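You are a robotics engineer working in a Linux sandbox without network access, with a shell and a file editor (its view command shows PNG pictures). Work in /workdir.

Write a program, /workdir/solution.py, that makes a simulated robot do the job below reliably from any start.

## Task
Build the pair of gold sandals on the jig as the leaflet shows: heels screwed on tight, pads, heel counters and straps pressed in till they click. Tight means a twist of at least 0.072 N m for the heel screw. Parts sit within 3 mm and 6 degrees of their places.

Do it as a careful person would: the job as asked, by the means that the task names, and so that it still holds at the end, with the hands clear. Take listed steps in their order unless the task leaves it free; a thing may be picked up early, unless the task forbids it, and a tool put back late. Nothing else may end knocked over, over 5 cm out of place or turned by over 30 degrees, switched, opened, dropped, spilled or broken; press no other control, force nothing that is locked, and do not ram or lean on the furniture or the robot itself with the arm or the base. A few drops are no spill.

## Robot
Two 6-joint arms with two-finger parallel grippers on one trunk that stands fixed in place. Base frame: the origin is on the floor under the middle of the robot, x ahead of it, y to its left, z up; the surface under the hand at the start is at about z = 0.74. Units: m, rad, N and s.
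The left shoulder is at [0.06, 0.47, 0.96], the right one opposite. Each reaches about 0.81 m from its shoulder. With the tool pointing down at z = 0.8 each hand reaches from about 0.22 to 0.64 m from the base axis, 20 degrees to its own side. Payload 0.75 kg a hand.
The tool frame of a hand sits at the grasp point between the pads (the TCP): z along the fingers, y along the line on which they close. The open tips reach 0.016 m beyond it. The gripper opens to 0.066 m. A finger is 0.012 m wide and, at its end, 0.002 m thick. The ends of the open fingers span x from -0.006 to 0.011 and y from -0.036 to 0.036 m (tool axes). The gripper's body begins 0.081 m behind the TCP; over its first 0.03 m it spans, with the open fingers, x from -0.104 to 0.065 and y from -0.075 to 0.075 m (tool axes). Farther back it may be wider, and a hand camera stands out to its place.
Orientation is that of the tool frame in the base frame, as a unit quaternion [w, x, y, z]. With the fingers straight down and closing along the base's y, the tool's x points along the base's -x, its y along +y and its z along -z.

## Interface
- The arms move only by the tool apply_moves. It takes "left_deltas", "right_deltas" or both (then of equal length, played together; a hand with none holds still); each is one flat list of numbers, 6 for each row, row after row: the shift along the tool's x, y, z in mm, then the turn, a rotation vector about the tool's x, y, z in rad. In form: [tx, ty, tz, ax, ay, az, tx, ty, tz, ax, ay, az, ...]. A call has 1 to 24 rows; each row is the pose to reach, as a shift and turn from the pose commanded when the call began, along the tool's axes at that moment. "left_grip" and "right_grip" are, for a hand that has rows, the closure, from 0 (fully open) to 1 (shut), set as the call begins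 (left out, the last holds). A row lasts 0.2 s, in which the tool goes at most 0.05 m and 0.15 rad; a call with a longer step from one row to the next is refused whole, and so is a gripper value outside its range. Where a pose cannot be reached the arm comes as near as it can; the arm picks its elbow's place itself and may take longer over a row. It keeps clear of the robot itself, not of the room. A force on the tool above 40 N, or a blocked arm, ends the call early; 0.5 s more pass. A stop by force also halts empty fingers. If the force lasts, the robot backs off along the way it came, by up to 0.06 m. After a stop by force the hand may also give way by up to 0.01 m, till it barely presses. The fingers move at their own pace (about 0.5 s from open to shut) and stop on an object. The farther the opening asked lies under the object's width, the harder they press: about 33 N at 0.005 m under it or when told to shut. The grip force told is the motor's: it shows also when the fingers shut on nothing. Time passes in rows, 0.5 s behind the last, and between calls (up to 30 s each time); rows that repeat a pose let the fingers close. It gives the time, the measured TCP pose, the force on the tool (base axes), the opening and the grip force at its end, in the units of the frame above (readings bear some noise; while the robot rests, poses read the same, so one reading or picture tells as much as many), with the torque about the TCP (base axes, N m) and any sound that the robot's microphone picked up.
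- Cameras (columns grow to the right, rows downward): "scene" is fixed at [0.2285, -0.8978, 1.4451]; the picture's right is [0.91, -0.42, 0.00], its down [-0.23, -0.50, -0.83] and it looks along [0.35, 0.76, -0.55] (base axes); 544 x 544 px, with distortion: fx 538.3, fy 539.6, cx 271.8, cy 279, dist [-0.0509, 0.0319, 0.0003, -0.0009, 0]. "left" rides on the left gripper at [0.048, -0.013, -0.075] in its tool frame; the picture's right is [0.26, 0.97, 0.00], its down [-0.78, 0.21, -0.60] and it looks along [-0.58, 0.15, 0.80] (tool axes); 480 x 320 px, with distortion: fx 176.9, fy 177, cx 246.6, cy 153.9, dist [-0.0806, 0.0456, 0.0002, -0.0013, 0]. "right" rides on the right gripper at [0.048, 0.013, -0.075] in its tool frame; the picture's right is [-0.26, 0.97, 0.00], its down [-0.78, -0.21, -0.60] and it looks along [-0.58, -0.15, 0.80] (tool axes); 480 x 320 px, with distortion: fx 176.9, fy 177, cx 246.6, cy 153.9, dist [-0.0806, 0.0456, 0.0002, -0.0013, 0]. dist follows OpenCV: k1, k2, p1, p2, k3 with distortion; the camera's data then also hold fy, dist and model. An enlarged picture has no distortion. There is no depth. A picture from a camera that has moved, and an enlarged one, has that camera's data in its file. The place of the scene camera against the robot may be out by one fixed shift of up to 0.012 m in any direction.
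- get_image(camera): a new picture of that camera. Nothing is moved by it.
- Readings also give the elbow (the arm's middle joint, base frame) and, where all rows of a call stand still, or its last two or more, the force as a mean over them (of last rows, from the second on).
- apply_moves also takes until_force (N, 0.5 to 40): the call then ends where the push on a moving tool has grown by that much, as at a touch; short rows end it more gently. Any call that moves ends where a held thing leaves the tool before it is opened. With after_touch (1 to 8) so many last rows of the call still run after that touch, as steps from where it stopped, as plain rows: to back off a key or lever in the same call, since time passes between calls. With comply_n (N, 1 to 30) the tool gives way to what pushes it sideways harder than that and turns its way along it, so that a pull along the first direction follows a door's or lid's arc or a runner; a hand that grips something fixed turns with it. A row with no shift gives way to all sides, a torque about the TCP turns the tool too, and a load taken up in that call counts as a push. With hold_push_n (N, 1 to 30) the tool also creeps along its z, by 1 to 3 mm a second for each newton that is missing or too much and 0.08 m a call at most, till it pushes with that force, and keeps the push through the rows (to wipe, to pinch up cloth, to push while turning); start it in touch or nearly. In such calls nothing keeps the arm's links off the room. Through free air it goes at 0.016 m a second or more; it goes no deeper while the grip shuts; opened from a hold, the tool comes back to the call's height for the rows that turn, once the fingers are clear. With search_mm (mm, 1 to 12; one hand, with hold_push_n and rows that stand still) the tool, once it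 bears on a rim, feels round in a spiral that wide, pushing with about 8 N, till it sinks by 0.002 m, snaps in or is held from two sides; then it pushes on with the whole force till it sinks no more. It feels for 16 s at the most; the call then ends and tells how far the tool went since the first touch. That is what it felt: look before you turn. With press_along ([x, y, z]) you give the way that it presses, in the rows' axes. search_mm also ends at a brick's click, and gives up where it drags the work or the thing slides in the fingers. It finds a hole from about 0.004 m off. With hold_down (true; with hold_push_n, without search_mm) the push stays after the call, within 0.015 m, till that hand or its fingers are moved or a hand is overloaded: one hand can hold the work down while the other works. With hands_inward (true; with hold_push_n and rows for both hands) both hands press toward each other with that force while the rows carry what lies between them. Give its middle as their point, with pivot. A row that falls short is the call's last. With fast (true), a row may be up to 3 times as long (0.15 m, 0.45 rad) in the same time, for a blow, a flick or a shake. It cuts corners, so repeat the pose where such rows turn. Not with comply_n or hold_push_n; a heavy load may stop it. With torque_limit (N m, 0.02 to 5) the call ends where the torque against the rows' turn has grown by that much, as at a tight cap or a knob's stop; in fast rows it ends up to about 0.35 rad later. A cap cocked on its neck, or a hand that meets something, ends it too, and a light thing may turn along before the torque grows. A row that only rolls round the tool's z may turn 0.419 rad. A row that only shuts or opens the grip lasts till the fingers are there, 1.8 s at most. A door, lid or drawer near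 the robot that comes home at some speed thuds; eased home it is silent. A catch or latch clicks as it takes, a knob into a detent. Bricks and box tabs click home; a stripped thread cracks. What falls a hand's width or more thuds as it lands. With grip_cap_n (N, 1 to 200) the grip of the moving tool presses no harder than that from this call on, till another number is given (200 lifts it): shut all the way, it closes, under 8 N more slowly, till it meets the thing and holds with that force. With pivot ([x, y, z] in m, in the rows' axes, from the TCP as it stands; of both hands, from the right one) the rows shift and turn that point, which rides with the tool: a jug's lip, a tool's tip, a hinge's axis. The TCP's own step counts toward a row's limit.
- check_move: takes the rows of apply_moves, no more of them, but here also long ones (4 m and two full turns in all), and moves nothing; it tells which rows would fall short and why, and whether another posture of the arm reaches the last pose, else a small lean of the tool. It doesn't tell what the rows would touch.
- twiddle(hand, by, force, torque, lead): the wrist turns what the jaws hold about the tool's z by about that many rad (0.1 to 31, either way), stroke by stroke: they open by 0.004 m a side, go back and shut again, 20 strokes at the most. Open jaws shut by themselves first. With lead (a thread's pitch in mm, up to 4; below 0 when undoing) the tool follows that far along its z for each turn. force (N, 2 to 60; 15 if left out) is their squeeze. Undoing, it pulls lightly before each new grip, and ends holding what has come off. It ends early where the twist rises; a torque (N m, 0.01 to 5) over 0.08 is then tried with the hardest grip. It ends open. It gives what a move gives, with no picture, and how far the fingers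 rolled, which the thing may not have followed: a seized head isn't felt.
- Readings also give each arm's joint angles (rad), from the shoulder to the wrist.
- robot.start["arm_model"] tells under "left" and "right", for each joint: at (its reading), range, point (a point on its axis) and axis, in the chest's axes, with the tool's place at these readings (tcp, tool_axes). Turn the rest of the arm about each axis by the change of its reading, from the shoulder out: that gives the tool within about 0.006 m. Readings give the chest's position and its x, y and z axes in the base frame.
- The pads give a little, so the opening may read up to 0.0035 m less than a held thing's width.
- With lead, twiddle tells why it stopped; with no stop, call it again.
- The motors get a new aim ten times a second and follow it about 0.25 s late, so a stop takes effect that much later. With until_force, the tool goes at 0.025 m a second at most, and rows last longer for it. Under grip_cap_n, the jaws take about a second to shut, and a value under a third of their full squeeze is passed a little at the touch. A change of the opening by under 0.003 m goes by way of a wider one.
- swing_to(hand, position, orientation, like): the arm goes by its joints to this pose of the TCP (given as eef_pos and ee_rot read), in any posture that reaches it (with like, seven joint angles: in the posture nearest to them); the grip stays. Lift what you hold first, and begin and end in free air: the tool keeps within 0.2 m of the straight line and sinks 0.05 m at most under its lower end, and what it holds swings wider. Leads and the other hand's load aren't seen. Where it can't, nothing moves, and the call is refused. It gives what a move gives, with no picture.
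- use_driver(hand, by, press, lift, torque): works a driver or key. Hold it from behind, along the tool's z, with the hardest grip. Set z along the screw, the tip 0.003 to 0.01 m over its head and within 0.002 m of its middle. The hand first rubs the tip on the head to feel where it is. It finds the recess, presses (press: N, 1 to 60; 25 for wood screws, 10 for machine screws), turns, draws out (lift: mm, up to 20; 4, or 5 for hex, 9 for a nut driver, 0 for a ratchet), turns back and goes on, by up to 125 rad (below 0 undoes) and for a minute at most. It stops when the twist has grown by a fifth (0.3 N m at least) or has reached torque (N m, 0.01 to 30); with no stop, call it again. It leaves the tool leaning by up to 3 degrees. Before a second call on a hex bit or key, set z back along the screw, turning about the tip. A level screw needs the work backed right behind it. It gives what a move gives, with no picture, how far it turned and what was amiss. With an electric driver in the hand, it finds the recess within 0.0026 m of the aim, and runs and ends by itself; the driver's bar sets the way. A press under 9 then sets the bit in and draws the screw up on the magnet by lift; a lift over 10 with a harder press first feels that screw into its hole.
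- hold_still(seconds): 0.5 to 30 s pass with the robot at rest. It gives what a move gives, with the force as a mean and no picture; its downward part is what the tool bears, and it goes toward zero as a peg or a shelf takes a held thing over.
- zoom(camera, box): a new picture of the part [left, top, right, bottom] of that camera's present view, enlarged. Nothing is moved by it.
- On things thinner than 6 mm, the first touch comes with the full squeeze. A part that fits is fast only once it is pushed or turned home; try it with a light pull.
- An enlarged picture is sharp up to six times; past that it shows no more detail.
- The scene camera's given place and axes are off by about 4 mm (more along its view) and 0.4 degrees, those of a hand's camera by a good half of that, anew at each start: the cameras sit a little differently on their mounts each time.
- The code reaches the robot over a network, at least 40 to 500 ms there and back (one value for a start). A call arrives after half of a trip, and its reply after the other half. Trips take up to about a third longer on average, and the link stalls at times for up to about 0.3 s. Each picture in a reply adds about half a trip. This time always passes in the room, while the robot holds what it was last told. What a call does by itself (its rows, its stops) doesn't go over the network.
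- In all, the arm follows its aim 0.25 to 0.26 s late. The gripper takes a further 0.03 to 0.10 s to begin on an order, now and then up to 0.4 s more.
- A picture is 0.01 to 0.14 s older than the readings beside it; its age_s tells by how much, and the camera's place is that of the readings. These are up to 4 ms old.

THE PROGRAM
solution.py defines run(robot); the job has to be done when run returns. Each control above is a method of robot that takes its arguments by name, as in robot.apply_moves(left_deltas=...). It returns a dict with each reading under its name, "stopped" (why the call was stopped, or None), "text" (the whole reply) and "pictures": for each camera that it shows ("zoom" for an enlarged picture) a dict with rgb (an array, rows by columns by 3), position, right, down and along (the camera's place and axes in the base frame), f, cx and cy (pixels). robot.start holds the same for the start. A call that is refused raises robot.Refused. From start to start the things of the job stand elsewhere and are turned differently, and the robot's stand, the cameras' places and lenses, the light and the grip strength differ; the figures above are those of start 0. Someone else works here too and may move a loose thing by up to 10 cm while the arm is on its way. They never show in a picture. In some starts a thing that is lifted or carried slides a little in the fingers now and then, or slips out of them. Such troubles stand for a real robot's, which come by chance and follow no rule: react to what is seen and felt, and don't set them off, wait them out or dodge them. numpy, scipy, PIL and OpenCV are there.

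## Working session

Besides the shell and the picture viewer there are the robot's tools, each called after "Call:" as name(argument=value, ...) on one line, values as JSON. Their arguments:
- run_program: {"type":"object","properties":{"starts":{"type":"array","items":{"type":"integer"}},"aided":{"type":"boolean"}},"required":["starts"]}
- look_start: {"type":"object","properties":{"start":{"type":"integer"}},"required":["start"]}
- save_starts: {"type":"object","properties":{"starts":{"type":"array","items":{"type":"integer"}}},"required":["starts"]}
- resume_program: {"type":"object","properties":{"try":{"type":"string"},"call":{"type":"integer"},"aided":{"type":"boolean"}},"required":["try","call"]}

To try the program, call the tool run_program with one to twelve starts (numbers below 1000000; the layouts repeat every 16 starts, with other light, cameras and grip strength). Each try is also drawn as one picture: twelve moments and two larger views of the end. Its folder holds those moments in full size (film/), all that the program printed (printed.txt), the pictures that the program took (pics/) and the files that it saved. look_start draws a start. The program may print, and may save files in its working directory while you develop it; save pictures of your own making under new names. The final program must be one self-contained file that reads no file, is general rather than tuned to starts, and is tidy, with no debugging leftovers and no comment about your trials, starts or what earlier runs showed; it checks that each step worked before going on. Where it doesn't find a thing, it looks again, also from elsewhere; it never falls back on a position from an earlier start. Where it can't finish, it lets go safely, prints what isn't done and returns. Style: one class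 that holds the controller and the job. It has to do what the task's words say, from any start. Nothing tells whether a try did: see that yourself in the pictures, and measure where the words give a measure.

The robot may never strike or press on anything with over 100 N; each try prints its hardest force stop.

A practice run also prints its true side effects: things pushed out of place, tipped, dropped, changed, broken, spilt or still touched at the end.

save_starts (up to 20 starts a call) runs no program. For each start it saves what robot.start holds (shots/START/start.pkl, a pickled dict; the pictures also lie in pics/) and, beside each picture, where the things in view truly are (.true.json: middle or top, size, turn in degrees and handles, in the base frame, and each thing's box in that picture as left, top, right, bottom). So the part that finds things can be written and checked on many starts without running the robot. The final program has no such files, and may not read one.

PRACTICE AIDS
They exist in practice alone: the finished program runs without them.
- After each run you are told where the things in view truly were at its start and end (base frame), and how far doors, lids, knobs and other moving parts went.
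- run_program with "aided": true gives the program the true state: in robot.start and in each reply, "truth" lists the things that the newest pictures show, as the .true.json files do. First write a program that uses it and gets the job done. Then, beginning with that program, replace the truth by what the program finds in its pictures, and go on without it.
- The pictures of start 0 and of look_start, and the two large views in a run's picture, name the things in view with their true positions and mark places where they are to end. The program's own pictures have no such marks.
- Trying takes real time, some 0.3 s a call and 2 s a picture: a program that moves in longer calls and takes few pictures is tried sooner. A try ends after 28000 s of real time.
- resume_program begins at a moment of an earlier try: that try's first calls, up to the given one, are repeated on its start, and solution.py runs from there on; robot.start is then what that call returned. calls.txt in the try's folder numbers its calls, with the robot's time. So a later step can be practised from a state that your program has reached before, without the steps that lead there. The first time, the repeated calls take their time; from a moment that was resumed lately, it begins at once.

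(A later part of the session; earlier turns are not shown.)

```bash
cd /workdir && cat src/a_geom.py src/c_models.py src/e_arm.py
```

```text
import heapq
import itertools
import math
from types import SimpleNamespace as Record

import cv2
import numpy as np
from scipy import ndimage
from scipy.interpolate import CubicSpline, PchipInterpolator
from scipy.spatial import ConvexHull, cKDTree
from scipy.spatial.transform import Rotation

MM = 1e-3
DEG = math.pi / 180
EX, EY, EZ = np.eye(3)
HANDS = ("left", "right")
OTHER = {"left": "right", "right": "left"}
SIDE = {"left": 1.0, "right": -1.0}


# ---------------------------------------------------------------- poses

def unit(v):
    v = np.asarray(v, float)
    return v / (np.linalg.norm(v, axis=-1, keepdims=True) + 1e-12)


def rot(vector):
    return cv2.Rodrigues(np.asarray(vector, float))[0]


def rotvec(matrix):
    return Rotation.from_matrix(matrix[:3, :3]).as_rotvec()


def pose(position=(0, 0, 0), turn=None):
    """A 4x4 pose from a position and a rotation matrix or vector."""
    out = np.eye(4)
    out[:3, 3] = position
    if turn is not None:
        turn = np.asarray(turn, float)
        out[:3, :3] = turn if turn.ndim == 2 else rot(turn)
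    return out


def inv(frame):
    return pose(-frame[:3, :3].T @ frame[:3, 3], frame[:3, :3].T)


def apply(frame, points):
    return np.asarray(points, float) @ frame[:3, :3].T + frame[:3, 3]


def shifted(frame, shift):
    return pose(frame[:3, 3] + shift, frame[:3, :3])


def nudged(frame, step):
    """The frame shifted and turned about its own origin, both in world axes."""
    return pose(frame[:3, 3] + step[:3], rot(step[3:]) @ frame[:3, :3])


def offset(frame, origin):
    """The step for nudged() that takes origin to frame."""
    return np.r_[frame[:3, 3] - origin[:3, 3], rotvec(frame[:3, :3] @ origin[:3, :3].T)]


def apart(a, b):
    step = offset(a, b)
    return np.linalg.norm(step[:3]), np.linalg.norm(step[3:])


def skew(v):
    return np.array([[0, -v[2], v[1]], [v[2], 0, -v[0]], [-v[1], v[0], 0]])


def wrap(angle):
    return (angle + math.pi) % (2 * math.pi) - math.pi
from b_mesh import *  # DEV


# ---------------------------------------------------------------- the kit's shapes (mm)
# The world frame lies on the table under the middle of the board: x towards the toes, z up.

MAT_TOP, JIG_TOP, SOCKET_TOP = 9.0, 17.0, 22.8
SOCKET_X, SOCKET_Y = -76.0, 55.0
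HEEL_TOP, SEAT_TOP, TOE_TOP = 45.0, 53.0, 8.0
SOLE_HOLES = {"screw": (0, 0), "dowel": (14, 0), "counter": (7, 20.5), "wide": (124, 30.5),
              "bow": (168, 24.5)}


def table_shape():
    """The bench, with the wall behind it and the space that belongs to the next work place."""
    return mesh(box((-200, -570, -30), (500, 1500, 0), TABLE), box((480, -570, 0), (500, 1500, 800), ANY),
                box((290, 555, 0), (480, 1500, 130), ANY))


def board_shape():
    pieces = [slab(rounded(0, 0, 339.4, 839.2, 0, 1), 0, MAT_TOP, BROWN, MAT)]
    holders = [(-30, 375, 18, 67, -30, 24.5)]
    for side in (1, -1):
        holders += [(120, side * 285, 18, 67, 120, 24.5), (40, side * 285, 18, 79, 40, 30.5),
                    (-49, side * 285, 46, 59, -35, 20.5)]
        pieces.append(slab(rounded(-76, side * 180, 28.5, 27.5, 2, 3), MAT_TOP, 54, BROWN, WOOD))
        pieces.append(slab(circle(-125, side * 285, 9.8), MAT_TOP, 17, BROWN, WOOD))
    for x, y, length, width, hole_x, hole_y in holders:
        pieces.append(slab(rounded(x, y, length, width, 3.4), MAT_TOP, 16.85, BROWN, WOOD))
        pieces += [hole(hole_x, y + side * hole_y, 16.9, 2.85) for side in (1, -1)]
    return mesh(*pieces)


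def jig_shape():
    rings = [level(rounded(15, 0, 270 - 2 * inset, 216 - 2 * inset, 2.5 - inset, 3), z)
             for inset, z in ((0, MAT_TOP), (0, 15), (0.6, 16.4), (2, JIG_TOP))]
    pieces = [loft(rings, JIG, crease=80)]
    spokes = circle(0, 0, 1, 32)
    square = spokes / np.abs(spokes).max(1)[:, None] * 26.8
    pocket = np.minimum(spokes * 18.65, (16.1, np.inf))
    for side in (1, -1):
        middle = (SOCKET_X, side * SOCKET_Y)
        rings = [level(square + middle, JIG_TOP), level(square + middle, SOCKET_TOP),
                 level(pocket + middle, SOCKET_TOP), level(pocket + middle, JIG_TOP)]
        pieces.append(loft(rings, [ANY, WHITE, ANY], (None, None)))
        pieces += [turned(70, side * y, [(3.3, JIG_TOP), (3.3, 21.6), (2.6, 23.4), (1.3, 24.5)],
                          WHITE, 12, 80) for y in (14.2, 95.8)]
    return mesh(*pieces)


def sole_profile():
    """The sole's inner edge, outer edge and underside along its length, from the screw hole."""
    length = np.array([0, 1, 4, 10, 20, 35, 50, 65, 80, 95, 110, 125, 140, 155, 170, 185, 200, 215,
                       228, 236, 239.3, 240])
    inner = [-1.2, -6.3, -14.1, -20, -24.8, -26.8, -26.35, -25.2, -20.3, -18.25, -23.2, -31.1, -35.75,
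             -37, -35.7, -34.15, -30.8, -26.1, -23.3, -17.8, -14, -12]
    outer = [1.2, 6.3, 14.1, 20, 24.8, 26.8, 26.35, 26.6, 28.3, 30.3, 31.9, 33.9, 35.7, 37, 35.7,
             34.15, 30.8, 22.4, 10, -0.9, -7.4, -9.1]
    edges = CubicSpline(np.arccos(1 - length / 120), np.c_[inner, outer])
    under = PchipInterpolator(np.array([0, 50, 60, 75, 90, 105, 120, 135, 150, 240]) - 29,
                              [45, 45, 44.4, 38, 27.2, 15.3, 5.4, 0.3, 0, 0])
    return lambda x: edges(np.arccos(1 - (x + 29) / 120)), under


def sole_shape(side):
    edges, under = sole_profile()
    x = np.r_[0.15, 1.2, 3.3, 6.5, 11, 17, 24, 32, np.arange(42, 213, 8.5), 220, 227, 232, 236, 238.5,
              239.8] - 29
    rim = np.r_[np.c_[x, edges(x)[:, 0]], np.c_[x, edges(x)[:, 1]][::-1]]
    inward = unit(unit(np.roll(rim, -1, 0) - rim) + unit(rim - np.roll(rim, 1, 0))) @ [[0, 1], [-1, 0]]
    welt = np.interp(rim[:, 0] + 29, [0, 10, 30, 200, 230, 240], [0.2, 2.8, 3.7, 5.4, 0.5, 0.1])
    rings = []
    for inset, z in ((0.8, 0), (0, 6.6), (welt[:, None], 8)):
        ring = rim + inward * inset
        rings.append(level(ring * (1, side), under(ring[:, 0]) + z))
    holes = {(x, sign * y) for x, y in SOLE_HOLES.values() for sign in (1, -1)}
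    return mesh(loft(rings, GOLD, (GOLD, CREAM), 85),
                *(hole(x, y, float(under(x)) + 8, 2.56) for x, y in sorted(holes)))


def heel_shape():
    angle = np.linspace(0.558, 2 * math.pi - 0.558, 30)
    spokes = np.c_[np.cos(angle), np.sin(angle)]
    profile = ((18, 0), (18, 4.1), (17.75, 11), (18.4, 18), (20.35, 25), (21.85, 32), (22.95, 39),
               (24, HEEL_TOP))
    body = loft([level(spokes * r, z) for r, z in profile], [WOOD] + [GOLD] * 6, (TAN, TAN), 50)
    dowel = turned(14, 0, [(2.45, HEEL_TOP), (2.45, 48.4), (1.45, 50)], STEEL, 12, 70)
    return mesh(body, dowel, hole(0, 0, HEEL_TOP, 2.6))


def screw_shape():
    profile = [(1.7, -15), (2.4, -14), (2.4, 0), (4.5, 0), (4.5, 2.8), (3.6, 4)]
    return mesh(turned(0, 0, profile, STEEL, 16, 70))


def pad_shape():
    return mesh(turned(0, 0, [(14.5, 0), (14.5, 5.4)], WHITE, 32))


def pegs(x, y):
    profile = [(1.45, -6.4), (2.38, -4.8), (2.38, 0), (3.83, 0), (3.83, 4.55)]
    return [turned(x, side * y, profile, BRASS, 12, 60) for side in (1, -1)]


def mirrored(values, knots=None):
    """An even spline over -1..1 through values given from the middle outwards."""
    knots = np.linspace(0, 1, len(values)) if knots is None else np.array(knots)
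    return CubicSpline(np.r_[-knots[:0:-1], knots], np.r_[values[:0:-1], values])


def counter_wall(along, up):
    """A point on the counter's outside: along runs -1..1 round the heel, up runs 0..1."""
    top = mirrored([42, 40, 35, 29.4, 24.5, 16.3], [0, 0.25, 0.5, 0.7, 0.85, 1])(along)
    radius = mirrored([27.4, 26.1, 25.25, 27], [0, 0.4, 0.75, 1])(along) + 6 * up * (1 - up) + 0.7 * up
    angle = math.pi + along * 117.4 * DEG
    return np.stack([radius * np.cos(angle), radius * np.sin(angle), top * up], -1)


def counter_shape():
    outside = counter_wall(np.linspace(-1, 1, 25)[:, None], np.linspace(0, 1, 5))
    inside = outside - 3.05 * unit(outside * (1, 1, 0))
    wall = loft(np.hstack([outside, inside[:, ::-1]]), [[GOLD] * 5 + [TAN] * 4 + [GOLD]], (GOLD, GOLD))
    return mesh(wall, *pegs(*SOLE_HOLES["counter"]))


ARCHES = {"wide": ([40.56, 41.06, 40.98, 39.42, 37.0, 34.94, 34.09], [11.06, 10.35, 8.3, 6.62]),
          "bow": ([24.7, 25.3, 26.65, 28.0, 28.7, 28.5, 28.0], [7.0, 6.77, 5.59, 4.14])}


def arch(kind, along):
    """Points on a strap's outside from foot (-1) to foot (1), their normals, and its half width."""
    radii, widths = (mirrored(values) for values in ARCHES[kind])
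    angle = along * math.pi / 2
    spoke = np.outer(np.sin(angle), EY) + np.outer(np.cos(angle), EZ)
    radius, slope = radii(along)[:, None], radii(along, 1)[:, None] * 2 / math.pi
    return spoke * radius + EZ, unit(spoke * radius - np.cross(spoke, EX) * slope), widths(along)


def strap_shape(kind):
    outside, normal, width = arch(kind, np.linspace(-1, 1, 25))
    inside, half = outside - 3.2 * normal, np.outer(width, EX)
    rings = np.stack([outside + half, outside - half, inside - half, inside + half], 1)
    pieces = [loft(rings, [[GOLD, GOLD, TAN, GOLD]], (GOLD, GOLD))] + pegs(0, SOLE_HOLES[kind][1])
    if kind == "bow":
        u, v = circle(0, 0, 1, 12).T
        loop = ((2.5, 3.1, 1.0, 29.6), (7, 6.1, 3.3, 29), (12, 8.7, 4.4, 28.3), (17, 10.55, 4.4, 27.6),
                (21.5, 10.4, 2.6, 26.65), (23, 7.55, 1.5, 26))
        pieces += [loft([np.c_[u * wide, side * y * (1 - 0.04 * u * u), z + v * thick]
                         for y, wide, thick, z in loop], PINK, crease=85) for side in (1, -1)]
        knot = ((-3.5, 0.7), (-1.9, 1), (1.9, 1), (3.5, 0.7))
        pieces.append(loft([np.c_[u * 5.1 * size, y + 0 * u, 29.6 + v * 4.9 * size] for y, size in knot],
                           PINK, crease=85))
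    return mesh(*pieces)


# Along a finger, from its tip: z, least and greatest x, inner and outer face beyond the opening.
FINGER = np.array([(16.2, -2.2, 8.2, 0, 2.5), (-17.6, -13, 14.7, 3, 15.5), (-36, -19, 21, 4.3, 23),
                   (-42, -21, 27, 4.8, 27), (-50, -23, 30, 5.5, 29), (-57, -20, 25, 6, 29),
                   (-81, -20, 25, 6, 29)])


def finger_shape(side, sections=FINGER, caps=None):
    rings = [level([(x0, side * inner), (x1, side * inner), (x1, side * outer), (x0, side * outer)], z)
             for z, x0, x1, inner, outer in sections]
    return mesh(loft(rings, BLACK, caps))


def palm_shape():
    return mesh(box((-22, -70, -125), (25, 70, -83), BLACK), box((-104, -21, -125), (-22, 21, -83), BLACK),
                box((-30, -30, -215), (30, 30, -125), BLACK))


def lens_shape():
    return mesh(box((-14, -14, -28), (14, 14, -1), BLACK))


def link_shape():
    return mesh(box((-25, -25, -20), (25, 25, 320), BLACK))


def driver_shape():
    """The screwdriver, lying along x."""
    profile = ((9, -102), (15, -96), (16, -84), (15.5, -45), (13, -15), (13.5, -2), (9, 6))
    handle = turned(0, 0, profile, [RED, RED, BLACK, BLACK, RED, RED])
    shaft = turned(0, 0, [(3, 6), (3, 102)], STEEL, 8)
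    for piece in (handle, shaft):
        piece.points = np.roll(piece.points, 1, 1)
    return mesh(handle, shaft)


LEAFLET_LEAN = 27 * DEG


def leaflet_shape(half):
    """The leaflet and its prop, from the middle of its lower edge: z runs up the sheet."""
    return mesh(box((0, -half, 0), (4, half, 300), ANY), box((4, 60 - half, 80), (80, half - 60, 200), ANY))
from a_geom import *  # DEV


# ---------------------------------------------------------------- arms

UPPER_ARM = np.array([0.05955, 0.0, 0.3])
FOREARM, WRIST = 0.3, 0.1997
TOOL_AXES = np.array([[0.0, 0, 1], [0, 1, 0], [-1, 0, 0]])
DOWN = np.diag([-1.0, 1, -1])
JOINT_LOW = np.array([-1.4, -0.9, 0.4, -2.6, 0.22, -2.95])
JOINT_HIGH = np.array([1.5, 1.21, 2.75, 2.6, 2.05, 2.95])
STIFFNESS = np.array([43.0, 265, 227, 10.4, 37, 10.4])


def chain(hand, joints):
    """The tool's pose from the shoulder, with each joint's axis and a point on it."""
    sign = -SIDE[hand]
    steps = ((EZ * sign, 0, np.zeros(3)), (EY, 0, UPPER_ARM), (EY, -math.pi / 2, EX * FOREARM),
             (EX * sign, 0, np.zeros(3)), (EY, 0, np.zeros(3)), (EX * sign, 0, EX * WRIST))
    turn, point, axes, points = np.eye(3), np.zeros(3), [], []
    for angle, (axis, zero, link) in zip(joints, steps):
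        axes.append(turn @ axis)
        points.append(point)
        turn = turn @ rot(axis * (angle + zero))
        point = point + turn @ link
    return pose(point, turn @ TOOL_AXES), np.array(axes), np.array(points)


def forward(hand, joints):
    return chain(hand, joints)[0]


def jacobian(hand, joints):
    tool, axes, points = chain(hand, joints)
    return np.vstack([np.cross(axes, tool[:3, 3] - points).T, axes.T])


def inverse(hand, tools):
    """Joint angles (elbow up, wrist bent down) for tool poses given from the shoulder."""
    sign, upper = -SIDE[hand], np.linalg.norm(UPPER_ARM)
    x, y, z = np.moveaxis(tools[..., :3, 3] - tools[..., :3, 2] * WRIST, -1, 0)
    swing, reach = np.arctan2(y, x), np.sqrt(x * x + y * y + z * z)
    rise = np.arcsin(z / reach)
    shoulder = np.arccos(np.clip((upper ** 2 + reach ** 2 - FOREARM ** 2) / (2 * upper * reach), -1, 1))
    pitch = np.arcsin(np.clip(upper * np.sin(shoulder) / FOREARM, -1, 1)) - rise
    lift = math.atan2(UPPER_ARM[2], UPPER_ARM[0]) - rise - shoulder
    ahead = np.stack([np.cos(swing) * np.cos(pitch), np.sin(swing) * np.cos(pitch), -np.sin(pitch)], -1)
    aside = np.stack([-np.sin(swing), np.cos(swing), 0 * swing], -1)
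    rest = np.stack([ahead, aside, np.cross(ahead, aside)], -2) @ tools[..., :3, :3] @ TOOL_AXES.T
    return np.stack([sign * swing, lift, pitch - lift + math.pi / 2,
                     sign * np.arctan2(rest[..., 1, 0], -rest[..., 2, 0]),
                     np.arccos(np.clip(rest[..., 0, 0], -1, 1)),
                     sign * np.arctan2(rest[..., 0, 1], rest[..., 0, 2])], -1)


def leeway(joints):
    """How far the joints are from the nearest end of their useful range (rad)."""
    return np.minimum(joints - JOINT_LOW, JOINT_HIGH - joints).min(-1)


def lag(hand, joints):
    """How far a command must lie from the joints: the sag, and the friction either way."""
    tool, axes, points = chain(hand, joints)
    masses = ((0.8, 0.3 * points[1] + 0.7 * points[2], 2), (0.75, 0.35 * points[2] + 0.65 * points[3], 3),
              (0.75, apply(tool, (-0.02, 0, -0.11)), 6))
    load = np.zeros(6)
    for mass, centre, count in masses:
        load[:count] += np.sum(axes * np.cross(centre - points, -9.81 * mass * EZ), 1)[:count]
    sag = -load * (0, 3.4, 1.8, 0, 6.0, 0)
    friction = np.array([2.2, 7, 7.5, 2.3, 2.8, 3.5]) + np.abs(load) * (0, 2.1, 0, 0, 0, 0)
    return sag * 1e-3, friction * 1e-3


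MOUNTS = {"left": pose((0.048, -0.013, -0.075), (-0.5443, -0.4189, 1.2644)),
          "right": pose((0.048, 0.013, -0.075), (-0.4485, -0.5834, 1.759))}
# What the readings may be out by: six joint zeros, the camera on its mount, the shoulder's place.
BIAS_SPREAD = np.r_[0.03, 0.01, 0.01, 0.06, 0.06, 0.06, [0.002] * 3, [0.004] * 3, [0.015] * 3]
WIDEST = 0.066


def read_joints(hand, reply):
    """Joint angles from a reply, sharpened with its finer reading of the tool's pose."""
    w, x, y, z = reply[hand + "_ee_rot"]
    tool = pose(reply[hand + "_eef_pos"] - shoulder_of(hand), Rotation.from_quat([x, y, z, w]).as_matrix())
    joints = np.delete(reply[hand + "_joint angles"], 2)
    weight = np.array([8.0, 8, 8, 1, 1, 1])
    rows = jacobian(hand, joints) * weight[:, None]
    wrong = offset(tool, forward(hand, joints)) * weight
    return joints + np.linalg.solve(rows.T @ rows + np.eye(6), rows.T @ wrong)


def shoulder_of(hand):
    return np.array([0.06, 0.47 * SIDE[hand], 0.96])


def tool_at(arm, joints):
    """Where the tool truly is, in the world, at these readings."""
    return shifted(arm.base, arm.bias[12:]) @ forward(arm.hand, joints + arm.bias[:6])


def joints_for(arm, tools):
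    """The readings at which the tool truly has these world poses."""
    return inverse(arm.hand, inv(shifted(arm.base, arm.bias[12:])) @ tools) - arm.bias[:6]


def small_move(arm, step, point):
    """The change of the joints for a small step of a point of the tool; a stretched arm leans instead."""
    rows = jacobian(arm.hand, arm.joints + arm.bias[:6])
    rows = np.vstack([arm.base[:3, :3] @ rows[:3], arm.base[:3, :3] @ rows[3:]])
    rows[:3] -= skew(tool_at(arm, arm.joints)[:3, :3] @ point) @ rows[3:]
    pull = rows.T * np.repeat([0.2 * MM, 0.2 * DEG], 3) ** -2
    return np.linalg.solve(pull @ rows + np.eye(6) / 0.012 ** 2, pull @ step)


def mount_of(arm):
    return nudged(MOUNTS[arm.hand], arm.bias[6:12])


def calibrate(arm):
    """Fit the arm's biases to all the camera poses that pictures have given so far."""
    for _ in range(6 if len(arm.sightings) < 10 else 2):
        normal, right = np.diag(BIAS_SPREAD ** -2), -arm.bias / BIAS_SPREAD ** 2
        base = shifted(arm.base, arm.bias[12:])
        for joints, seen, information in arm.sightings:
            tool, axes, points = chain(arm.hand, joints + arm.bias[:6])
            tool, axes = base @ tool, axes @ base[:3, :3].T
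            camera = tool @ mount_of(arm)
            rows = np.zeros((6, 15))
            rows[:3, :6], rows[3:, :6] = np.cross(axes, camera[:3, 3] - apply(base, points)).T, axes.T
            rows[:3, 6:9] = rows[3:, 9:12] = tool[:3, :3]
            rows[:3, 12:] = np.eye(3)
            wrong = offset(seen, camera)
            pull = rows.T @ information / math.sqrt(1 + wrong @ information @ wrong / 12)
            normal, right = normal + pull @ rows, right + pull @ wrong
        arm.bias = arm.bias + np.linalg.solve(normal, right)
```

```bash
cd /workdir && cat src/j_core.py
```

```text
# ---------------------------------------------------------------- the controller and the job

PARKED = np.array([-0.3, -0.3, 1.6, 0, 1.75, 0])
TABLE_HEIGHT = 0.74
CRUISING = 0.08
BENCH = ((-0.205, -0.56), (0.42, 0.64))
STEPS = ("heel", "sole", "screw", "pad", "counter", "wide", "bow")
CLICKING = STEPS[3:]
SPECKS = {"screw": 0.004, "pad": 0.014}
# The share of a part's outline that has to be found where it is expected, and where it is not.
SEEN, RECOGNISED = 0.55, 0.68
# How far a part may be out, level and in height (mm), in lean and in turn (degrees); for parts
# that click, after the click and before it.
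FITS = {"heel": (1.5, 1.2, 2, 2.5), "sole": (2.6, 1.5, 1.5, 2), "screw": (1.8, 8, 12, 180),
        True: (3, 3, 6, 6), False: (2.5, 5, 12, 5)}
# The point between the fingertips that stays put when the hand rolls, half a stroke, the thread.
SPINDLE, STROKE, PITCH = np.array([0, 0, 16.2]) * MM, 2.7, 0.8 * MM
# Where the left camera looks on its round (x, y), and from where (azimuth, height).
TOUR = ((0, 0.28, 3.14, 1.2), (-0.1, 0.13, 2.2, 1.0), (0, 0, 2.0, 0.6), (-0.12, 0.1, 0.8, 1.1),
        (0.12, 0.3, 1.7, 1.0), (-0.08, 0.38, 0, 1.2), (0, 0.46, -1.5, 1.0), (0.2, 0.42, -2.5, 0.9),
        (0.17, 0.38, 2.6, 1.2))


def make_arm(hand):
    return Record(hand=hand, base=pose(shoulder_of(hand)), bias=np.zeros(15), sightings=[],
                  joints=None, aim=None, aim_known=False, slack=np.zeros((2, 6)),
                  gap=WIDEST, opening=WIDEST, squeeze=0.0, twist=0.0, held=None, spinning=False)


def make_kind(name, shape, fold, seat, lead, entry, proud=0.0, side=1, top=None):
    """A kind of part, with its grasps and the turns that leave it looking the same.

    In mm: its seat on the shoe, the point of it that goes in first, how far above the seat that
    point enters, how far above the seat the part is let go, and the height at which it is pressed.
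    """
    grasps, lead = grasps_for(skinned(shape), pinches(name.split()[-1], side)), np.array(lead) * MM
    return Record(name=name, shape=shape, grasps=grasps, presses=pokes(top) if top else grasps[central(grasps, lead)],
                  turns=np.array([pose(turn=EZ * angle) for angle in around(fold)]),
                  seat=pose(np.array(seat) * MM), lead=lead, entry=entry * MM, proud=proud * MM)


def make_kinds():
    kinds = [make_kind("heel", heel_shape(), 1, (0, 0, 0), (0, 0, 0), 5.8),
             make_kind("screw", screw_shape(), 24, (0, 0, SEAT_TOP), (0, 0, -15), 15, 5.5),
             make_kind("pad", pad_shape(), 24, (0, 0, SEAT_TOP + 0.6), (0, 0, 0), 3.5, top=5.4),
             make_kind("counter", counter_shape(), 1, (0, 0, SEAT_TOP), (7, 0, -6), 6.4),
             make_kind("wide", strap_shape("wide"), 2, (124, 0, 8.3), (0, 0, -6), 6.4, top=41.6),
             make_kind("bow", strap_shape("bow"), 2, (168, 0, TOE_TOP), (0, 0, -6), 6.4, top=34.5)]
    kinds += [make_kind(hand + " sole", sole_shape(SIDE[hand]), 1, (0, 0, 0), (14, 0, HEEL_TOP), 5, 0, SIDE[hand])
              for hand in HANDS]
    return {kind.name: kind for kind in kinds}


def middle_of(part):
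    return apply(world(part), part.shape.middle)


class Cobbler:
    """Builds the pair of sandals."""

    def __init__(self, robot):
        self.robot = robot
        self.arms = {hand: make_arm(hand) for hand in HANDS}
        self.kinds = make_kinds()
        self.table = node(np.eye(4), shape=table_shape())
        self.board = node(np.eye(4), shape=board_shape())
        self.jig = node(np.eye(4), shape=jig_shape())
        self.driver = node(pose((0, -0.378, 0.024)), shape=driver_shape())
        self.leaflet = node(pose((0.18, 0, 0), EY * LEAFLET_LEAN), shape=leaflet_shape(300))
        self.fixed = [self.table, self.board, self.jig, self.driver, self.leaflet]
        self.limbs = Record(fingers=[finger_shape(side) for side in (1, -1)], palm=palm_shape(),
                            lens=lens_shape(), link=link_shape())
        self.parts = []
        for hand in HANDS:
            self.add_part(hand + " sole", pose(np.array([-76, 180 * SIDE[hand], MAT_TOP]) * MM))
            self.add_part("pad", pose(np.array([-125, 285 * SIDE[hand], 17.7]) * MM))
        self.shoes = {side: {} for side in HANDS}
        self.clicks = self.pops = 0
        self.note(robot.start)
        for arm in self.arms.values():
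            arm.aim = arm.joints + lag(arm.hand, arm.joints)[0]

    def add_part(self, name, frame):
        kind = self.kinds[name]
        self.parts.append(node(frame, shape=kind.shape, kind=kind, fast=False, in_doubt=False, missed=[]))
        return self.parts[-1]

    def bodies(self, *but):
        return [body for body in self.fixed + self.parts if not among(body, but)]

    def other(self, arm):
        return self.arms[OTHER[arm.hand]]

    # ------------------------------------------------------------ moving

    def note(self, reply):
        """Take in the readings of a reply."""
        for arm in self.arms.values():
            arm.joints, arm.gap = read_joints(arm.hand, reply), reply[arm.hand + "_finger_gap"]
            arm.squeeze = reply[arm.hand + "_finger_force"]
            arm.twist = -np.dot(reply[arm.hand + "_moment"], forward(arm.hand, arm.joints)[:3, 2])
            if arm.held is not None:
                arm.held.parent.local = tool_at(arm, arm.joints)
        heard = " ".join(line for line in reply["text"].splitlines() if line.startswith("heard"))
        self.clicks += "snap" in heard
        self.pops += "pop" in heard
        return reply

    def send(self, arm, aims, gap=None):
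        """Command a run of joint angles, one for each row."""
        poses = [forward(arm.hand, arm.aim)]
        for before, aim in zip([arm.aim] + list(aims), aims):
            shift, turn = apart(forward(arm.hand, aim), poses[-1])
            cuts = int(max(shift / 0.047, turn / 0.142)) + 1
            poses += [forward(arm.hand, joints) for joints in np.linspace(before, aim, cuts + 1)[1:]]
        for first in range(0, len(poses) - 1, 24):
            self.play(arm, inv(poses[first]) @ poses[first + 1:first + 25], gap)
        arm.aim = aims[-1]

    def play(self, arm, rows, gap):
        """One call of rows, each a pose as seen from the one commanded now."""
        order = {arm.hand + "_deltas": [float(v) for row in rows for v in (*row[:3, 3] / MM, *rotvec(row))]}
        if gap is not None:
            order[arm.hand + "_grip"] = float(np.clip(1 - gap / WIDEST, 0, 1))
        reply = self.note(self.robot.apply_moves(**order))
        if reply["stopped"] or "out of reach" in reply["text"]:
            arm.aim, arm.aim_known = arm.joints, False
            raise RuntimeError(reply["stopped"] or "the %s arm fell short" % arm.hand)

    def roll(self, arm, by, gap=None):
        """Turn the last joint alone, clockwise as seen from the hand."""
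        self.play(arm, [pose(turn=EZ * angle) for angle in np.linspace(0, by, int(abs(by) / 0.41) + 2)[1:]], gap)
        arm.aim = arm.aim - SIDE[arm.hand] * by * np.eye(6)[5]

    def swing(self, arm, joints):
        """Go by the joints through free air. This also makes the commanded pose known again."""
        aim = joints + lag(arm.hand, joints)[0]
        tool = shifted(forward(arm.hand, aim), shoulder_of(arm.hand))
        x, y, z, w = Rotation.from_matrix(tool[:3, :3]).as_quat().tolist()
        self.note(self.robot.swing_to(hand=arm.hand, position=tool[:3, 3].tolist(),
                                      orientation=[w, x, y, z], like=np.insert(aim, 2, 0).tolist()))
        arm.aim, arm.aim_known = aim, True

    def follow(self, arm, path, pace, gap=None):
        """Take the joints along a path, leading each by its sag and friction; pace is m a row."""
        path = np.vstack([arm.joints, path])
        tools = [forward(arm.hand, joints) for joints in path]
        strides = np.array([apart(a, b) for a, b in zip(tools, tools[1:])]) / (pace, min(8 * pace, 0.125))
        gone = np.r_[0, np.cumsum(strides.max(1) + 1e-9)]
        speeds = np.r_[0.5, np.ones(int(gone[-1])), 0.5, 0.25] if gone[-1] > 1 else np.ones(1)
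        marks = np.r_[0, np.cumsum(speeds)] * gone[-1] / speeds.sum()
        rows = np.array([np.interp(marks, gone, column) for column in path.T]).T
        aims, way = [], np.zeros(6)
        for before, joints in zip(rows, rows[1:]):
            way = np.clip(way + (joints - before) / 0.0006, -1, 1)
            sag, friction = lag(arm.hand, joints)
            middle = joints + sag + arm.slack.mean(0)
            aims.append(middle + way * (friction + (arm.slack[1] - arm.slack[0]) / 2))
        self.send(arm, aims + [aims[-1], middle], gap)
        short, run = path[-1] - arm.joints, rows[-1] - rows[max(len(rows) - 4, 0)]
        if np.abs(short).max() < 0.03 and arm.aim_known:
            for k, sign in enumerate((-1, 1)):
                arm.slack[k] += 0.35 * np.clip(short, -0.008, 0.008) * (way == sign) * (run * sign > 0.008)

    def line(self, arm, start, goal):
        """Joints along the straight line between two tool poses."""
        step = offset(goal, start)
        count = int(np.linalg.norm(step * (1, 1, 1, 0.2, 0.2, 0.2)) / 0.008) + 2
        return joints_for(arm, np.array([nudged(start, step * k) for k in np.linspace(0, 1, count)]))

    def glide(self, arm, goal, pace=0.01, gap=None):
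        self.follow(arm, self.line(arm, tool_at(arm, arm.joints), goal)[1:], pace, gap)

    def settle(self, arm, goal, within, point=TIP, tries=6):
        """Correct the tool till a point of it is within so many mm (level, height) of its goal."""
        for _ in range(tries):
            wrong = self.miss(arm, goal, point)[:3] / MM
            if np.hypot(*wrong[:2]) < within[0] and abs(wrong[2]) < within[1]:
                return
            if np.abs(wrong).max() > 4:
                self.glide(arm, goal, 0.004)
            else:
                self.follow(arm, [arm.joints + small_move(arm, self.miss(arm, goal, point), point)], 0.004)

    def nudge(self, arm, step, point):
        self.send(arm, [arm.aim + small_move(arm, step, point)])

    def miss(self, arm, goal, point):
        """The step that would take a point of the tool, and its axes, to their goal."""
        return offset(goal @ pose(point), tool_at(arm, arm.joints) @ pose(point))

    def grip(self, arm, gap):
        self.send(arm, [arm.aim] * (3 if gap else 5), gap)

    def push(self, arm, force, point):
        """Lean down on a point of the work with so many newtons; with none, just rest there."""
        lever = point - tool_at(arm, arm.joints)[:3, 3]
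        wrench = (np.array([-EZ, np.cross(lever, -EZ)]) @ arm.base[:3, :3]).ravel() * force
        lead = jacobian(arm.hand, arm.joints + arm.bias[:6]).T @ wrench / STIFFNESS
        sag, friction = lag(arm.hand, arm.joints)
        aim = arm.joints + sag + arm.slack.mean(0) + lead + np.clip(3 * lead, -0.7 * friction, 0.7 * friction)
        self.send(arm, list(np.linspace(arm.aim, aim, 3)[1:]))

    def creep(self, arm, goal, point, gate, depth):
        """Lower the tool to a goal in small steps, keeping a point of it over its place.

        It slows down at the height of the gate, where the fit begins, and ends at the given
        height, at a click, or where it sinks no more. Gives the height that is left.
        """
        sag, friction = lag(arm.hand, arm.joints)
        way = joints_for(arm, shifted(tool_at(arm, arm.joints), -2 * MM * EZ)) - arm.joints
        lead = np.clip(way / 0.001, -1, 1) * 0.8 * (friction + (arm.slack[1] - arm.slack[0]) / 2)
        self.send(arm, list(np.linspace(arm.aim, arm.joints + sag + arm.slack.mean(0) + lead, 4)[1:]))
        clicks, stalled, most = self.clicks, 0.0, np.repeat([1.5 * MM, 0.01], 3)
        for _ in range(45):
            wrong = self.miss(arm, goal, point)
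            height = -wrong[2]
            if height < depth or self.clicks > clicks or stalled > (4.5 if height < gate + 2 * MM else 10) * MM:
                break
            step = np.clip(0.7 * wrong, -most, most) * (0.3 if height < gate - 1.5 * MM else 1)
            step[2] = -np.clip(0.3 * abs(height - gate), 0.8 * MM, 2.5 * MM)
            if 0 < height - gate < 2.5 * MM and np.hypot(*wrong[:2]) > 0.55 * MM:
                step[2] = -0.25 * MM
            self.nudge(arm, step, point)
            sunk = height + self.miss(arm, goal, point)[2]
            stalled = max(stalled - step[2] - sunk, 0) * (0.6 if sunk > 0.5 * MM else 1)
        return height

    def clearance(self, arm, balls, enough):
        """The least room that balls on an arm have from things and from the other arm."""
        other = self.other(arm)
        return np.array([room(balls, self.bodies(arm.held), enough).min(),
                         between(balls, arm_balls(other, other.joints)).min()])

    def raised(self, arm, joints, height):
        """The joints with the tool lifted to a height, and drawn in where the arm is stretched."""
        tool = tool_at(arm, joints)
        rise = max(height - tool[2, 3], 0)
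        inward = unit((arm.base[:3, 3] - tool[:3, 3]) * (1, 1, 0))
        options = joints_for(arm, np.array([shifted(tool, rise * (EZ + k * inward)) for k in (0, 0.3, 0.7)]))
        return np.clip(options[np.argmax(np.minimum(leeway(options), 0.05))], JOINT_LOW - 0.1, JOINT_HIGH + 0.1)

    def route(self, arm, goal):
        """The lowest clear path of joints to the goal, or None. Only its ends dip among the parts."""
        ends = np.array([arm_balls(arm, joints) for joints in (arm.joints, goal)])
        wanted = np.clip(self.clearance(arm, ends, 0.025) - 3 * MM, (-np.inf, 0.015), (0.02, 0.035))
        for detour, height in itertools.product((0, 0.35, 0.7, 1), (0, 0.11, 0.15, 0.2, 0.28)):
            corners = [arm.joints, self.raised(arm, arm.joints, height), self.raised(arm, goal, height), goal]
            if detour:
                corners[2:2] = [c + detour * (PARKED - c) * (1, 1, 1, 1, 1, 0) for c in corners[1:3]]
            path = np.vstack([np.linspace(a, b, 2 + int(np.abs((b - a) * (5, 5, 4, 2, 2, 1)).max() / 0.15))[1:]
                              for a, b in zip(corners, corners[1:])])
            balls = np.array([arm_balls(arm, joints) for joints in path])
            away = np.linalg.norm(balls[:, None, 0, :2] - ends[:, 0, :2], axis=-1)
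            floor = np.minimum((lowest(ends) - 0.012 + 0.7 * away).min(1), CRUISING)
            if np.all((lowest(balls) > floor) & off_trunk(arm, balls)) and np.all(self.clearance(arm, balls, 0.025) > wanted):
                return path
        return None

    def travel(self, arm, goal, gap=None):
        """Go through free air to a tool pose; an idle other arm makes way if it has to."""
        path = self.route(arm, joints_for(arm, goal))
        if path is None and self.other(arm).held is None:
            self.park(self.other(arm))
            path = self.route(arm, joints_for(arm, goal))
        if path is None:
            raise RuntimeError("no clear way for the %s arm" % arm.hand)
        self.follow(arm, path, 0.04 if arm.held is None else 0.025, gap)

    def park(self, arm):
        path = self.route(arm, PARKED) if np.abs(arm.joints - PARKED).max() > 0.05 else None
        if path is not None:
            self.follow(arm, path, 0.04)

    def approach(self, arm, before, goal, gap=None):
        """Travel to a pose from which the tool will go on to a goal; an idle other arm keeps away."""
        other = self.other(arm)
        balls = np.array([arm_balls(arm, joints_for(arm, tool)) for tool in (before, goal)])
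        if other.held is None and between(balls, arm_balls(other, other.joints)).min() < 0.045:
            self.park(other)
        self.travel(arm, before, gap)

    def back_off(self, arm, distance=0.045):
        """Draw the open fingers out along their length."""
        path = self.line(arm, tool_at(arm, arm.joints), tool_at(arm, arm.joints) @ pose(-distance * EZ))
        self.follow(arm, path[1:3], 0.004)
        self.follow(arm, path[3:], 0.015)
```

```bash
cd /workdir && cat src/m_handle.py
```

```text
    # ------------------------------------------------------------ handling

    def attach(self, arm, part):
        tool = tool_at(arm, arm.joints)
        part.local, part.parent, arm.held = inv(tool) @ world(part), node(tool), part

    def detach(self, arm):
        part, arm.held = arm.held, None
        part.local, part.parent = world(part), None

    def close_in(self, arm, part, grasp):
        """Bring the open fingers to their place on a part, after a last look at where it is."""
        tool, giver = world(part) @ grasp.tool[0], self.holder(part)
        arm.opening = grasp.opening[0]
        self.approach(arm, tool @ pose(-0.045 * EZ), tool, arm.opening)
        if self.measure(self.glance([arm], part), part, (1.5, 1.5) if giver else ((1.5, 1.5, 0.4), 1.5)) < SEEN:
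            part.in_doubt = True
            raise RuntimeError("the %s is not where it was" % part.kind.name)
        tool = world(part) @ grasp.tool[0]
        self.glide(arm, tool @ pose(-0.02 * EZ))
        self.settle(arm, tool @ pose(-0.016 * EZ), (1.5, 1.5), tries=2)
        return tool

    def pinch_part(self, arm, part, grasp):
        """Shut the fingers on a part. Tells whether they hold something of its width."""
        tool = self.close_in(arm, part, grasp)
        self.glide(arm, shifted(tool, MM * EZ), 0.004)
        self.settle(arm, tool, (0.8, 0.7))
        self.grip(arm, 0)
        if max(0.8 * MM, 0.5 * grasp.width[0] - 2 * MM) < arm.gap < grasp.width[0] + 4 * MM:
            return
        part.missed.append(grasp.tool[0])
        part.in_doubt = True
        self.grip(arm, arm.opening)
        self.back_off(arm)
        raise RuntimeError("the fingers missed the " + part.kind.name)

    def measure_in_hand(self, arm):
        """Find out how a part sits in the fingers, with the other camera too if need be."""
        part = arm.held
        views = self.glance([arm], part)
        if self.measure(views, part, (1.5, 6), reaches=(24, 14, 8, 4)) < RECOGNISED:
            point = middle_of(part)
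            views += self.inspect(point, 1.2 * part.shape.radius + 0.015, 2, part,
                                  [unit(views[0].camera.local[:3, 3] - point)])
            if self.measure(views, part, (4, 15), reaches=(24, 14, 8, 4)) < RECOGNISED:
                found = recognise(views, self.bodies(part), [part.kind], point)
                if found.share < SEEN:
                    self.put_down(arm)
                    raise RuntimeError("the %s sits askew in the fingers" % part.kind.name)
                part.local = inv(part.parent.local) @ found.local
        part.in_doubt = False

    def pick(self, arm, part, grasp):
        self.pinch_part(arm, part, grasp)
        self.attach(arm, part)
        tool = tool_at(arm, arm.joints)
        self.glide(arm, shifted(tool, 0.012 * EZ), 0.003)
        self.follow(arm, [self.raised(arm, arm.joints, tool[2, 3] + rise) for rise in (0.025, 0.045)], 0.012)
        self.measure_in_hand(arm)

    def hand_over(self, taker, part, grasp, frame):
        giver = self.other(taker)
        self.approach(giver, frame @ inv(part.local), frame @ inv(part.local))
        self.measure_in_hand(giver)
        self.pinch_part(taker, part, grasp)
        self.detach(giver)
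        self.attach(taker, part)
        self.grip(giver, giver.opening)
        self.back_off(giver, 0.055)
        self.park(giver)
        self.measure_in_hand(taker)

    def put_down(self, arm):
        """Set what the arm holds on a free spot of the board, as upright as can be."""
        part, grasp, side = arm.held, self.present_grasp(arm), SIDE[arm.hand]
        turns = np.vstack([[pose(turn=EZ * angle) for angle in around(12)], ALL_TURNS])
        frames = np.array([shifted(turn, (x, side * y, (MAT_TOP - 1) * MM - lowest(carried(turn, part.shape.balls))))
                           for x in (-0.12, -0.02, 0.04, 0.1) for y in (0.16, 0.21, 0.34) for turn in turns])
        cost = strain(arm, frames @ grasp.tool[0]) - frames[:, 2, 2]
        for k in np.argsort(cost)[:min(400, np.sum(cost < np.inf))]:
            balls = carried(shifted(frames[k], 6 * MM * EZ), part.shape.balls)
            if (room(balls, self.bodies(part), 0.01) > 4 * MM
                    and room(balls, self.bodies(part, self.table, self.board), 0.02) > 0.012
                    and effort(arm, grasp, frames[k][None], self.bodies(part)).min() < np.inf):
                tool = frames[k] @ grasp.tool[0]
                self.approach(arm, shifted(tool, 0.04 * EZ), tool)
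                self.glide(arm, tool, 0.006)
                self.detach(arm)
                part.in_doubt = True
                self.grip(arm, arm.opening)
                self.back_off(arm)
                return
        raise RuntimeError("no room to put the %s down" % part.kind.name)

    def fetch(self, part, goal):
        """Get a part into a hand that can put it in. Gives that arm."""
        for _ in range(6):
            arm = self.holder(part)
            if arm is not None and self.goal_costs(arm, part, self.present_grasp(arm), goal)[0][0] < PASS_COST + 2:
                return arm
            run = self.plan(part, goal)[1]
            if arm is None and run:
                self.pick(run[0][0], part, run[0][1])
            elif len(run) > 1:
                self.hand_over(run[1][0], part, *run[1][1:])
            elif run:
                return arm
            else:
                break
        part.in_doubt = True
        if self.holder(part) is not None:
            self.put_down(self.holder(part))
        raise RuntimeError("no way to bring the %s to its place" % part.kind.name)

    # ------------------------------------------------------------ fitting

    def marks(self, step, side):
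        """The things against which the part of a step is lined up."""
        return [self.jig] + ([] if step == "heel" else [self.shoes[side]["heel" if step == "sole" else "sole"]])

    def gauge(self, arms, part, step, side, doubt=(3, 6)):
        """Measure a part against its shoe. Gives its seat, turned as the part is."""
        lead, radius = apply(world(part), part.kind.lead), min(part.shape.radius + 0.012, 0.05)
        views = [self.snap(arm, lead + 0.25 * radius * EZ, radius) for arm in arms]
        if step == "sole":
            views += self.glance(arms, part)
        if self.measure(views, part, doubt, self.marks(step, side)) < SEEN:
            part.in_doubt = True
            raise RuntimeError("the %s is not seen where it should be" % part.kind.name)
        seat = min(self.seat(step, side) @ part.kind.turns, key=lambda frame: apart(frame, world(part))[1])
        return seat @ pose(turn=rotvec(inv(seat) @ world(part)) * EZ * (len(part.kind.turns) > 2))

    def insert(self, arm, part, step, side):
        """Put a held part into its place and let go of it there."""
        kind, above = part.kind, (part.kind.entry + 9 * MM) * EZ
        seat = self.goal_costs(arm, part, self.present_grasp(arm), self.seat(step, side))[1][0]
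        self.approach(arm, shifted(seat, above + 0.025 * EZ) @ inv(part.local), seat @ inv(part.local))
        self.measure_in_hand(arm)
        self.glide(arm, shifted(seat, above + 3 * MM * EZ) @ inv(part.local))
        spots = kind.lead + np.outer((0, 1, -1), min(kind.shape.radius / 2, 0.02) * EY)
        arms = self.watch(arm, apply(seat, np.vstack([spots + kind.entry * EZ, spots + above])), part)
        clicks = self.clicks
        for aside in ((0, 0), (0, 0), (0.7, 0), (-0.35, 0.6), (-0.35, -0.6)):
            for _ in range(3):
                seat = self.gauge(arms, part, step, side)
                wrong = offset(world(part) @ pose(kind.lead), shifted(seat, above) @ pose(kind.lead))
                if np.hypot(*wrong[:2]) < 2.5 * MM and wrong[2] > -3 * MM and np.linalg.norm(wrong[3:]) < 2 * DEG:
                    break
                self.glide(arm, shifted(seat, above) @ inv(part.local), 0.004)
            tool = shifted(seat, np.r_[aside, 0] * MM) @ inv(part.local)
            height = self.creep(arm, tool, apply(part.local, kind.lead), kind.entry, kind.proud + 0.2 * MM)
            if self.clicks > clicks or height < max(kind.entry - 2.5 * MM, 3 * MM) - kind.proud / 2:
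                break
            self.glide(arm, shifted(tool_at(arm, arm.joints), above - height * EZ), 0.004)
        else:
            part.missed.append(inv(part.local))
            self.put_down(arm)
            raise RuntimeError("the %s does not go in" % kind.name)
        if step in CLICKING and central(self.present_grasp(arm), kind.lead)[0]:
            self.bear_down(arm, apply(seat, kind.lead), clicks)
        self.push(arm, 0, seat[:3, 3])
        self.detach(arm)
        self.shoes[side][step] = part
        part.fast = step != "screw" and (step not in CLICKING or self.clicks > clicks)
        self.grip(arm, arm.opening)
        self.back_off(arm)
        self.check(arms, step, side)

    def bear_down(self, arm, point, clicks):
        """Press harder and harder till there is one more click than there were."""
        start = tool_at(arm, arm.joints)
        for force in (2, 5, 8, 11, 14, 17, 20):
            if self.clicks == clicks and apart(tool_at(arm, arm.joints), start)[0] < 5 * MM:
                self.push(arm, force, point)

    def check(self, arms, step, side):
        """See that a part sits in its place; if not, it counts as loose again."""
        part = self.shoes[side].pop(step)
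        seat = self.gauge(arms, part, step, side, (1.5, 3))
        wrong = offset(world(part), seat)
        level_, height, lean, turn = FITS[step if step in FITS else part.fast]
        if (np.hypot(*wrong[:2]) > level_ * MM or abs(wrong[2]) > height * MM
                or np.hypot(*wrong[3:5]) > lean * DEG or abs(wrong[5]) > turn * DEG):
            raise RuntimeError("the %s does not sit right" % part.kind.name)
        self.shoes[side][step] = part

    def press(self, step, side):
        """Press a part that stands in its holes till it clicks."""
        part = self.shoes[side][step]
        ways = part.kind.presses
        own = ways.cost + sum(1.0 * alike(ways, tool) for tool in part.missed)
        costs = np.array([own + effort(arm, ways, world(part)[None], self.bodies(part))[0] for arm in self.arms.values()])
        if costs.min() == np.inf:
            raise RuntimeError("no way to press the " + step)
        hand, k = np.unravel_index(costs.argmin(), costs.shape)
        arm, way, clicks = self.arms[HANDS[hand]], ways[[k]], self.clicks
        part.missed.append(way.tool[0])
        if way.width[0] > 0:
            self.pinch_part(arm, part, way)
        else:
            tool = world(part) @ way.tool[0]
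            self.approach(arm, shifted(tool, 0.03 * EZ), tool, 2 * MM)
            self.glide(arm, shifted(tool, 7 * MM * EZ))
            self.creep(arm, tool, TIP, 0, -3 * MM)
        self.bear_down(arm, apply(world(part), part.kind.lead), clicks)
        self.push(arm, 0, middle_of(part))
        part.fast = self.clicks > clicks
        self.grip(arm, max(way.opening[0], 2 * MM))
        self.back_off(arm)
        self.check(self.watch(arm, middle_of(part)[None], part), step, side)

    def over_screw(self, screw):
        """The arm that can stand most nearly upright on a screw, and the axes of its tool there."""
        for lean, arm in itertools.product(np.arange(15) * DEG, self.free_arms(middle_of(screw))):
            outward = unit((middle_of(screw) - arm.base[:3, 3]) * (1, 1, 0))
            axes = rot(np.cross(outward, EZ) * lean) @ facing(-EZ, np.cross(EZ, outward))
            tools = np.array([pose(middle_of(screw) + rise * EZ, axes) @ pose(-SPINDLE) for rise in (-0.005, 0.02)])
            if leeway(joints_for(arm, tools)).min() > 0.02:
                return arm, axes
        raise RuntimeError("the screw is out of reach")

    def tighten(self, side):
        """Run a screw down with the fingers, stroke by stroke, till they slip on its head."""
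        screw = self.shoes[side]["screw"]
        arm, axes = self.over_screw(screw)
        dip, sign = math.hypot(*axes[:2, 2]), -SIDE[arm.hand]

        def station(height, angle):
            head = np.r_[world(screw)[:2, 3], self.seat("screw", side)[2, 3] + height]
            return tool_at(arm, np.r_[joints_for(arm, pose(head, axes) @ pose(-SPINDLE))[:5], sign * angle])

        arm.spinning, arm.opening = True, 0.018
        self.approach(arm, station(0.02, 0), station(0, 0), arm.opening)
        arms = self.watch(arm, middle_of(screw)[None], screw)
        self.check(arms, "screw", side)
        proud = world(screw)[2, 3] - self.seat("screw", side)[2, 3]
        self.roll(arm, -STROKE)
        free, tight = [], []
        for _ in range(20):
            tool = station(1.2 * MM + 0.01 * dip + 0.4 * max(proud, 0), sign * arm.joints[5])
            self.settle(arm, tool, (0.6, 0.5), SPINDLE, 8)
            self.push(arm, 0.3, middle_of(screw))
            self.grip(arm, 0)
            if not 0.006 < arm.gap < 0.011:
                raise RuntimeError("the fingers missed the screw's head")
            while sign * arm.aim[5] < STROKE - 0.3:
                by = min(STROKE - sign * arm.aim[5], 0.8 if tight else 1.2 if proud < 1.5 * MM else 2.8)
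                self.roll(arm, by)
                proud -= by * PITCH / (2 * math.pi)
                twist = (arm.twist + sign * (arm.aim - arm.joints)[5] * STIFFNESS[5]) / 2
                print("      twist %.3f %.3f proud %.1f gap %.1f" % (arm.twist, 2 * twist - arm.twist, proud / MM, arm.gap / MM), self.miss(arm, tool, SPINDLE)[:3] / MM)  # DEV
                if twist > np.median(free + [0.045]) + 0.03:
                    tight.append(twist - np.median(free + [0.045]))
                    if len(tight) == 1:
                        self.roll(arm, -0.2)
                    break
                free.append(twist)
            self.grip(arm, arm.opening)
            if len(tight) > 3 and tight[-1] < max(tight[:-2]) + 0.008:
                break
            if dip > 0.02:
                self.glide(arm, shifted(tool_at(arm, arm.joints), 2.5 * MM * EZ), 0.004)
            if not tight or sign * arm.aim[5] > STROKE - 0.9:
                self.roll(arm, -STROKE - sign * arm.aim[5])
        self.back_off(arm, 0.025)
        self.check(arms, "screw", side)
        arm.spinning = False
        if len(tight) < 4 or world(screw)[2, 3] > self.seat("screw", side)[2, 3] + MM:
            raise RuntimeError("the screw is not down")
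        screw.local, screw.fast = self.seat("screw", side), True

    # ------------------------------------------------------------ the job

    def undone(self):
        """The steps that are left, in the leaflet's order, each with the shoes that need it."""
        left = [(step, [side for side, shoe in self.shoes.items() if step not in shoe or not shoe[step].fast])
                for step in STEPS]
        return [(step, sides) for step, sides in left if sides]

    def get_ready(self):
        """Free the hands after a mishap, and make sure of whatever is in doubt."""
        for arm in self.arms.values():
            if arm.held is not None and arm.gap < 0.8 * MM:
                part = arm.held
                self.detach(arm)
                middle = middle_of(part)
                part.local, part.in_doubt = shifted(part.local, (ground(middle) + 0.012 - middle[2]) * EZ), True
        for arm in sorted(self.arms.values(), key=lambda arm: arm.held is not None):
            arm.spinning = False
            if arm.held is None and self.clearance(arm, arm_balls(arm, arm.joints), 0.02).min() < 0.008:
                self.grip(arm, arm.opening)
                self.back_off(arm)
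            if not arm.aim_known:
                tool = tool_at(arm, arm.joints)
                self.follow(arm, [self.raised(arm, arm.joints, tool[2, 3] + rise) for rise in (0.015, 0.04)], 0.006)
                self.swing(arm, arm.joints)
        for part in [part for part in self.parts if part.in_doubt]:
            if self.holder(part) is None:
                self.find_again(part)
            else:
                self.measure_in_hand(self.holder(part))
        if self.missing():
            self.search_bench()

    def advance(self):
        """Do the next thing that the leaflet asks for."""
        step, sides = self.undone()[0]
        begun = [side for side in sides if step in self.shoes[side]]
        if not begun:
            side, part = self.choose(step, sides)
            self.insert(self.fetch(part, self.seat(step, side)), part, step, side)
        elif step == "screw":
            self.tighten(begun[0])
        else:
            self.press(step, begun[0])

    def start_up(self):
        self.find_board()
        for arm in self.arms.values():
            self.survey(arm)
        for arm in self.arms.values():
            self.swing(arm, arm.joints)

    def build(self):
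        self.start_up()
        mishaps = dict.fromkeys(STEPS, 0)
        while self.undone():
            try:
                self.get_ready()
                self.advance()
            except (RuntimeError, self.robot.Refused) as trouble:
                print("Mishap:", trouble)
                self.mishap()  # DEV
                mishaps[self.undone()[0][0]] += 1
                if max(mishaps.values()) > 8:
                    raise

    def run(self):
        try:
            self.build()
        except (RuntimeError, self.robot.Refused) as trouble:
            print("Giving up:", trouble)
        for arm in self.arms.values():
            if arm.held is not None:
                self.put_down(arm)
            self.park(arm)
        for step, sides in self.undone():
            print("Not done: %s of the %s sandal" % (step, " and the ".join(sides)))


def run(robot):
    Cobbler(robot).run()
```

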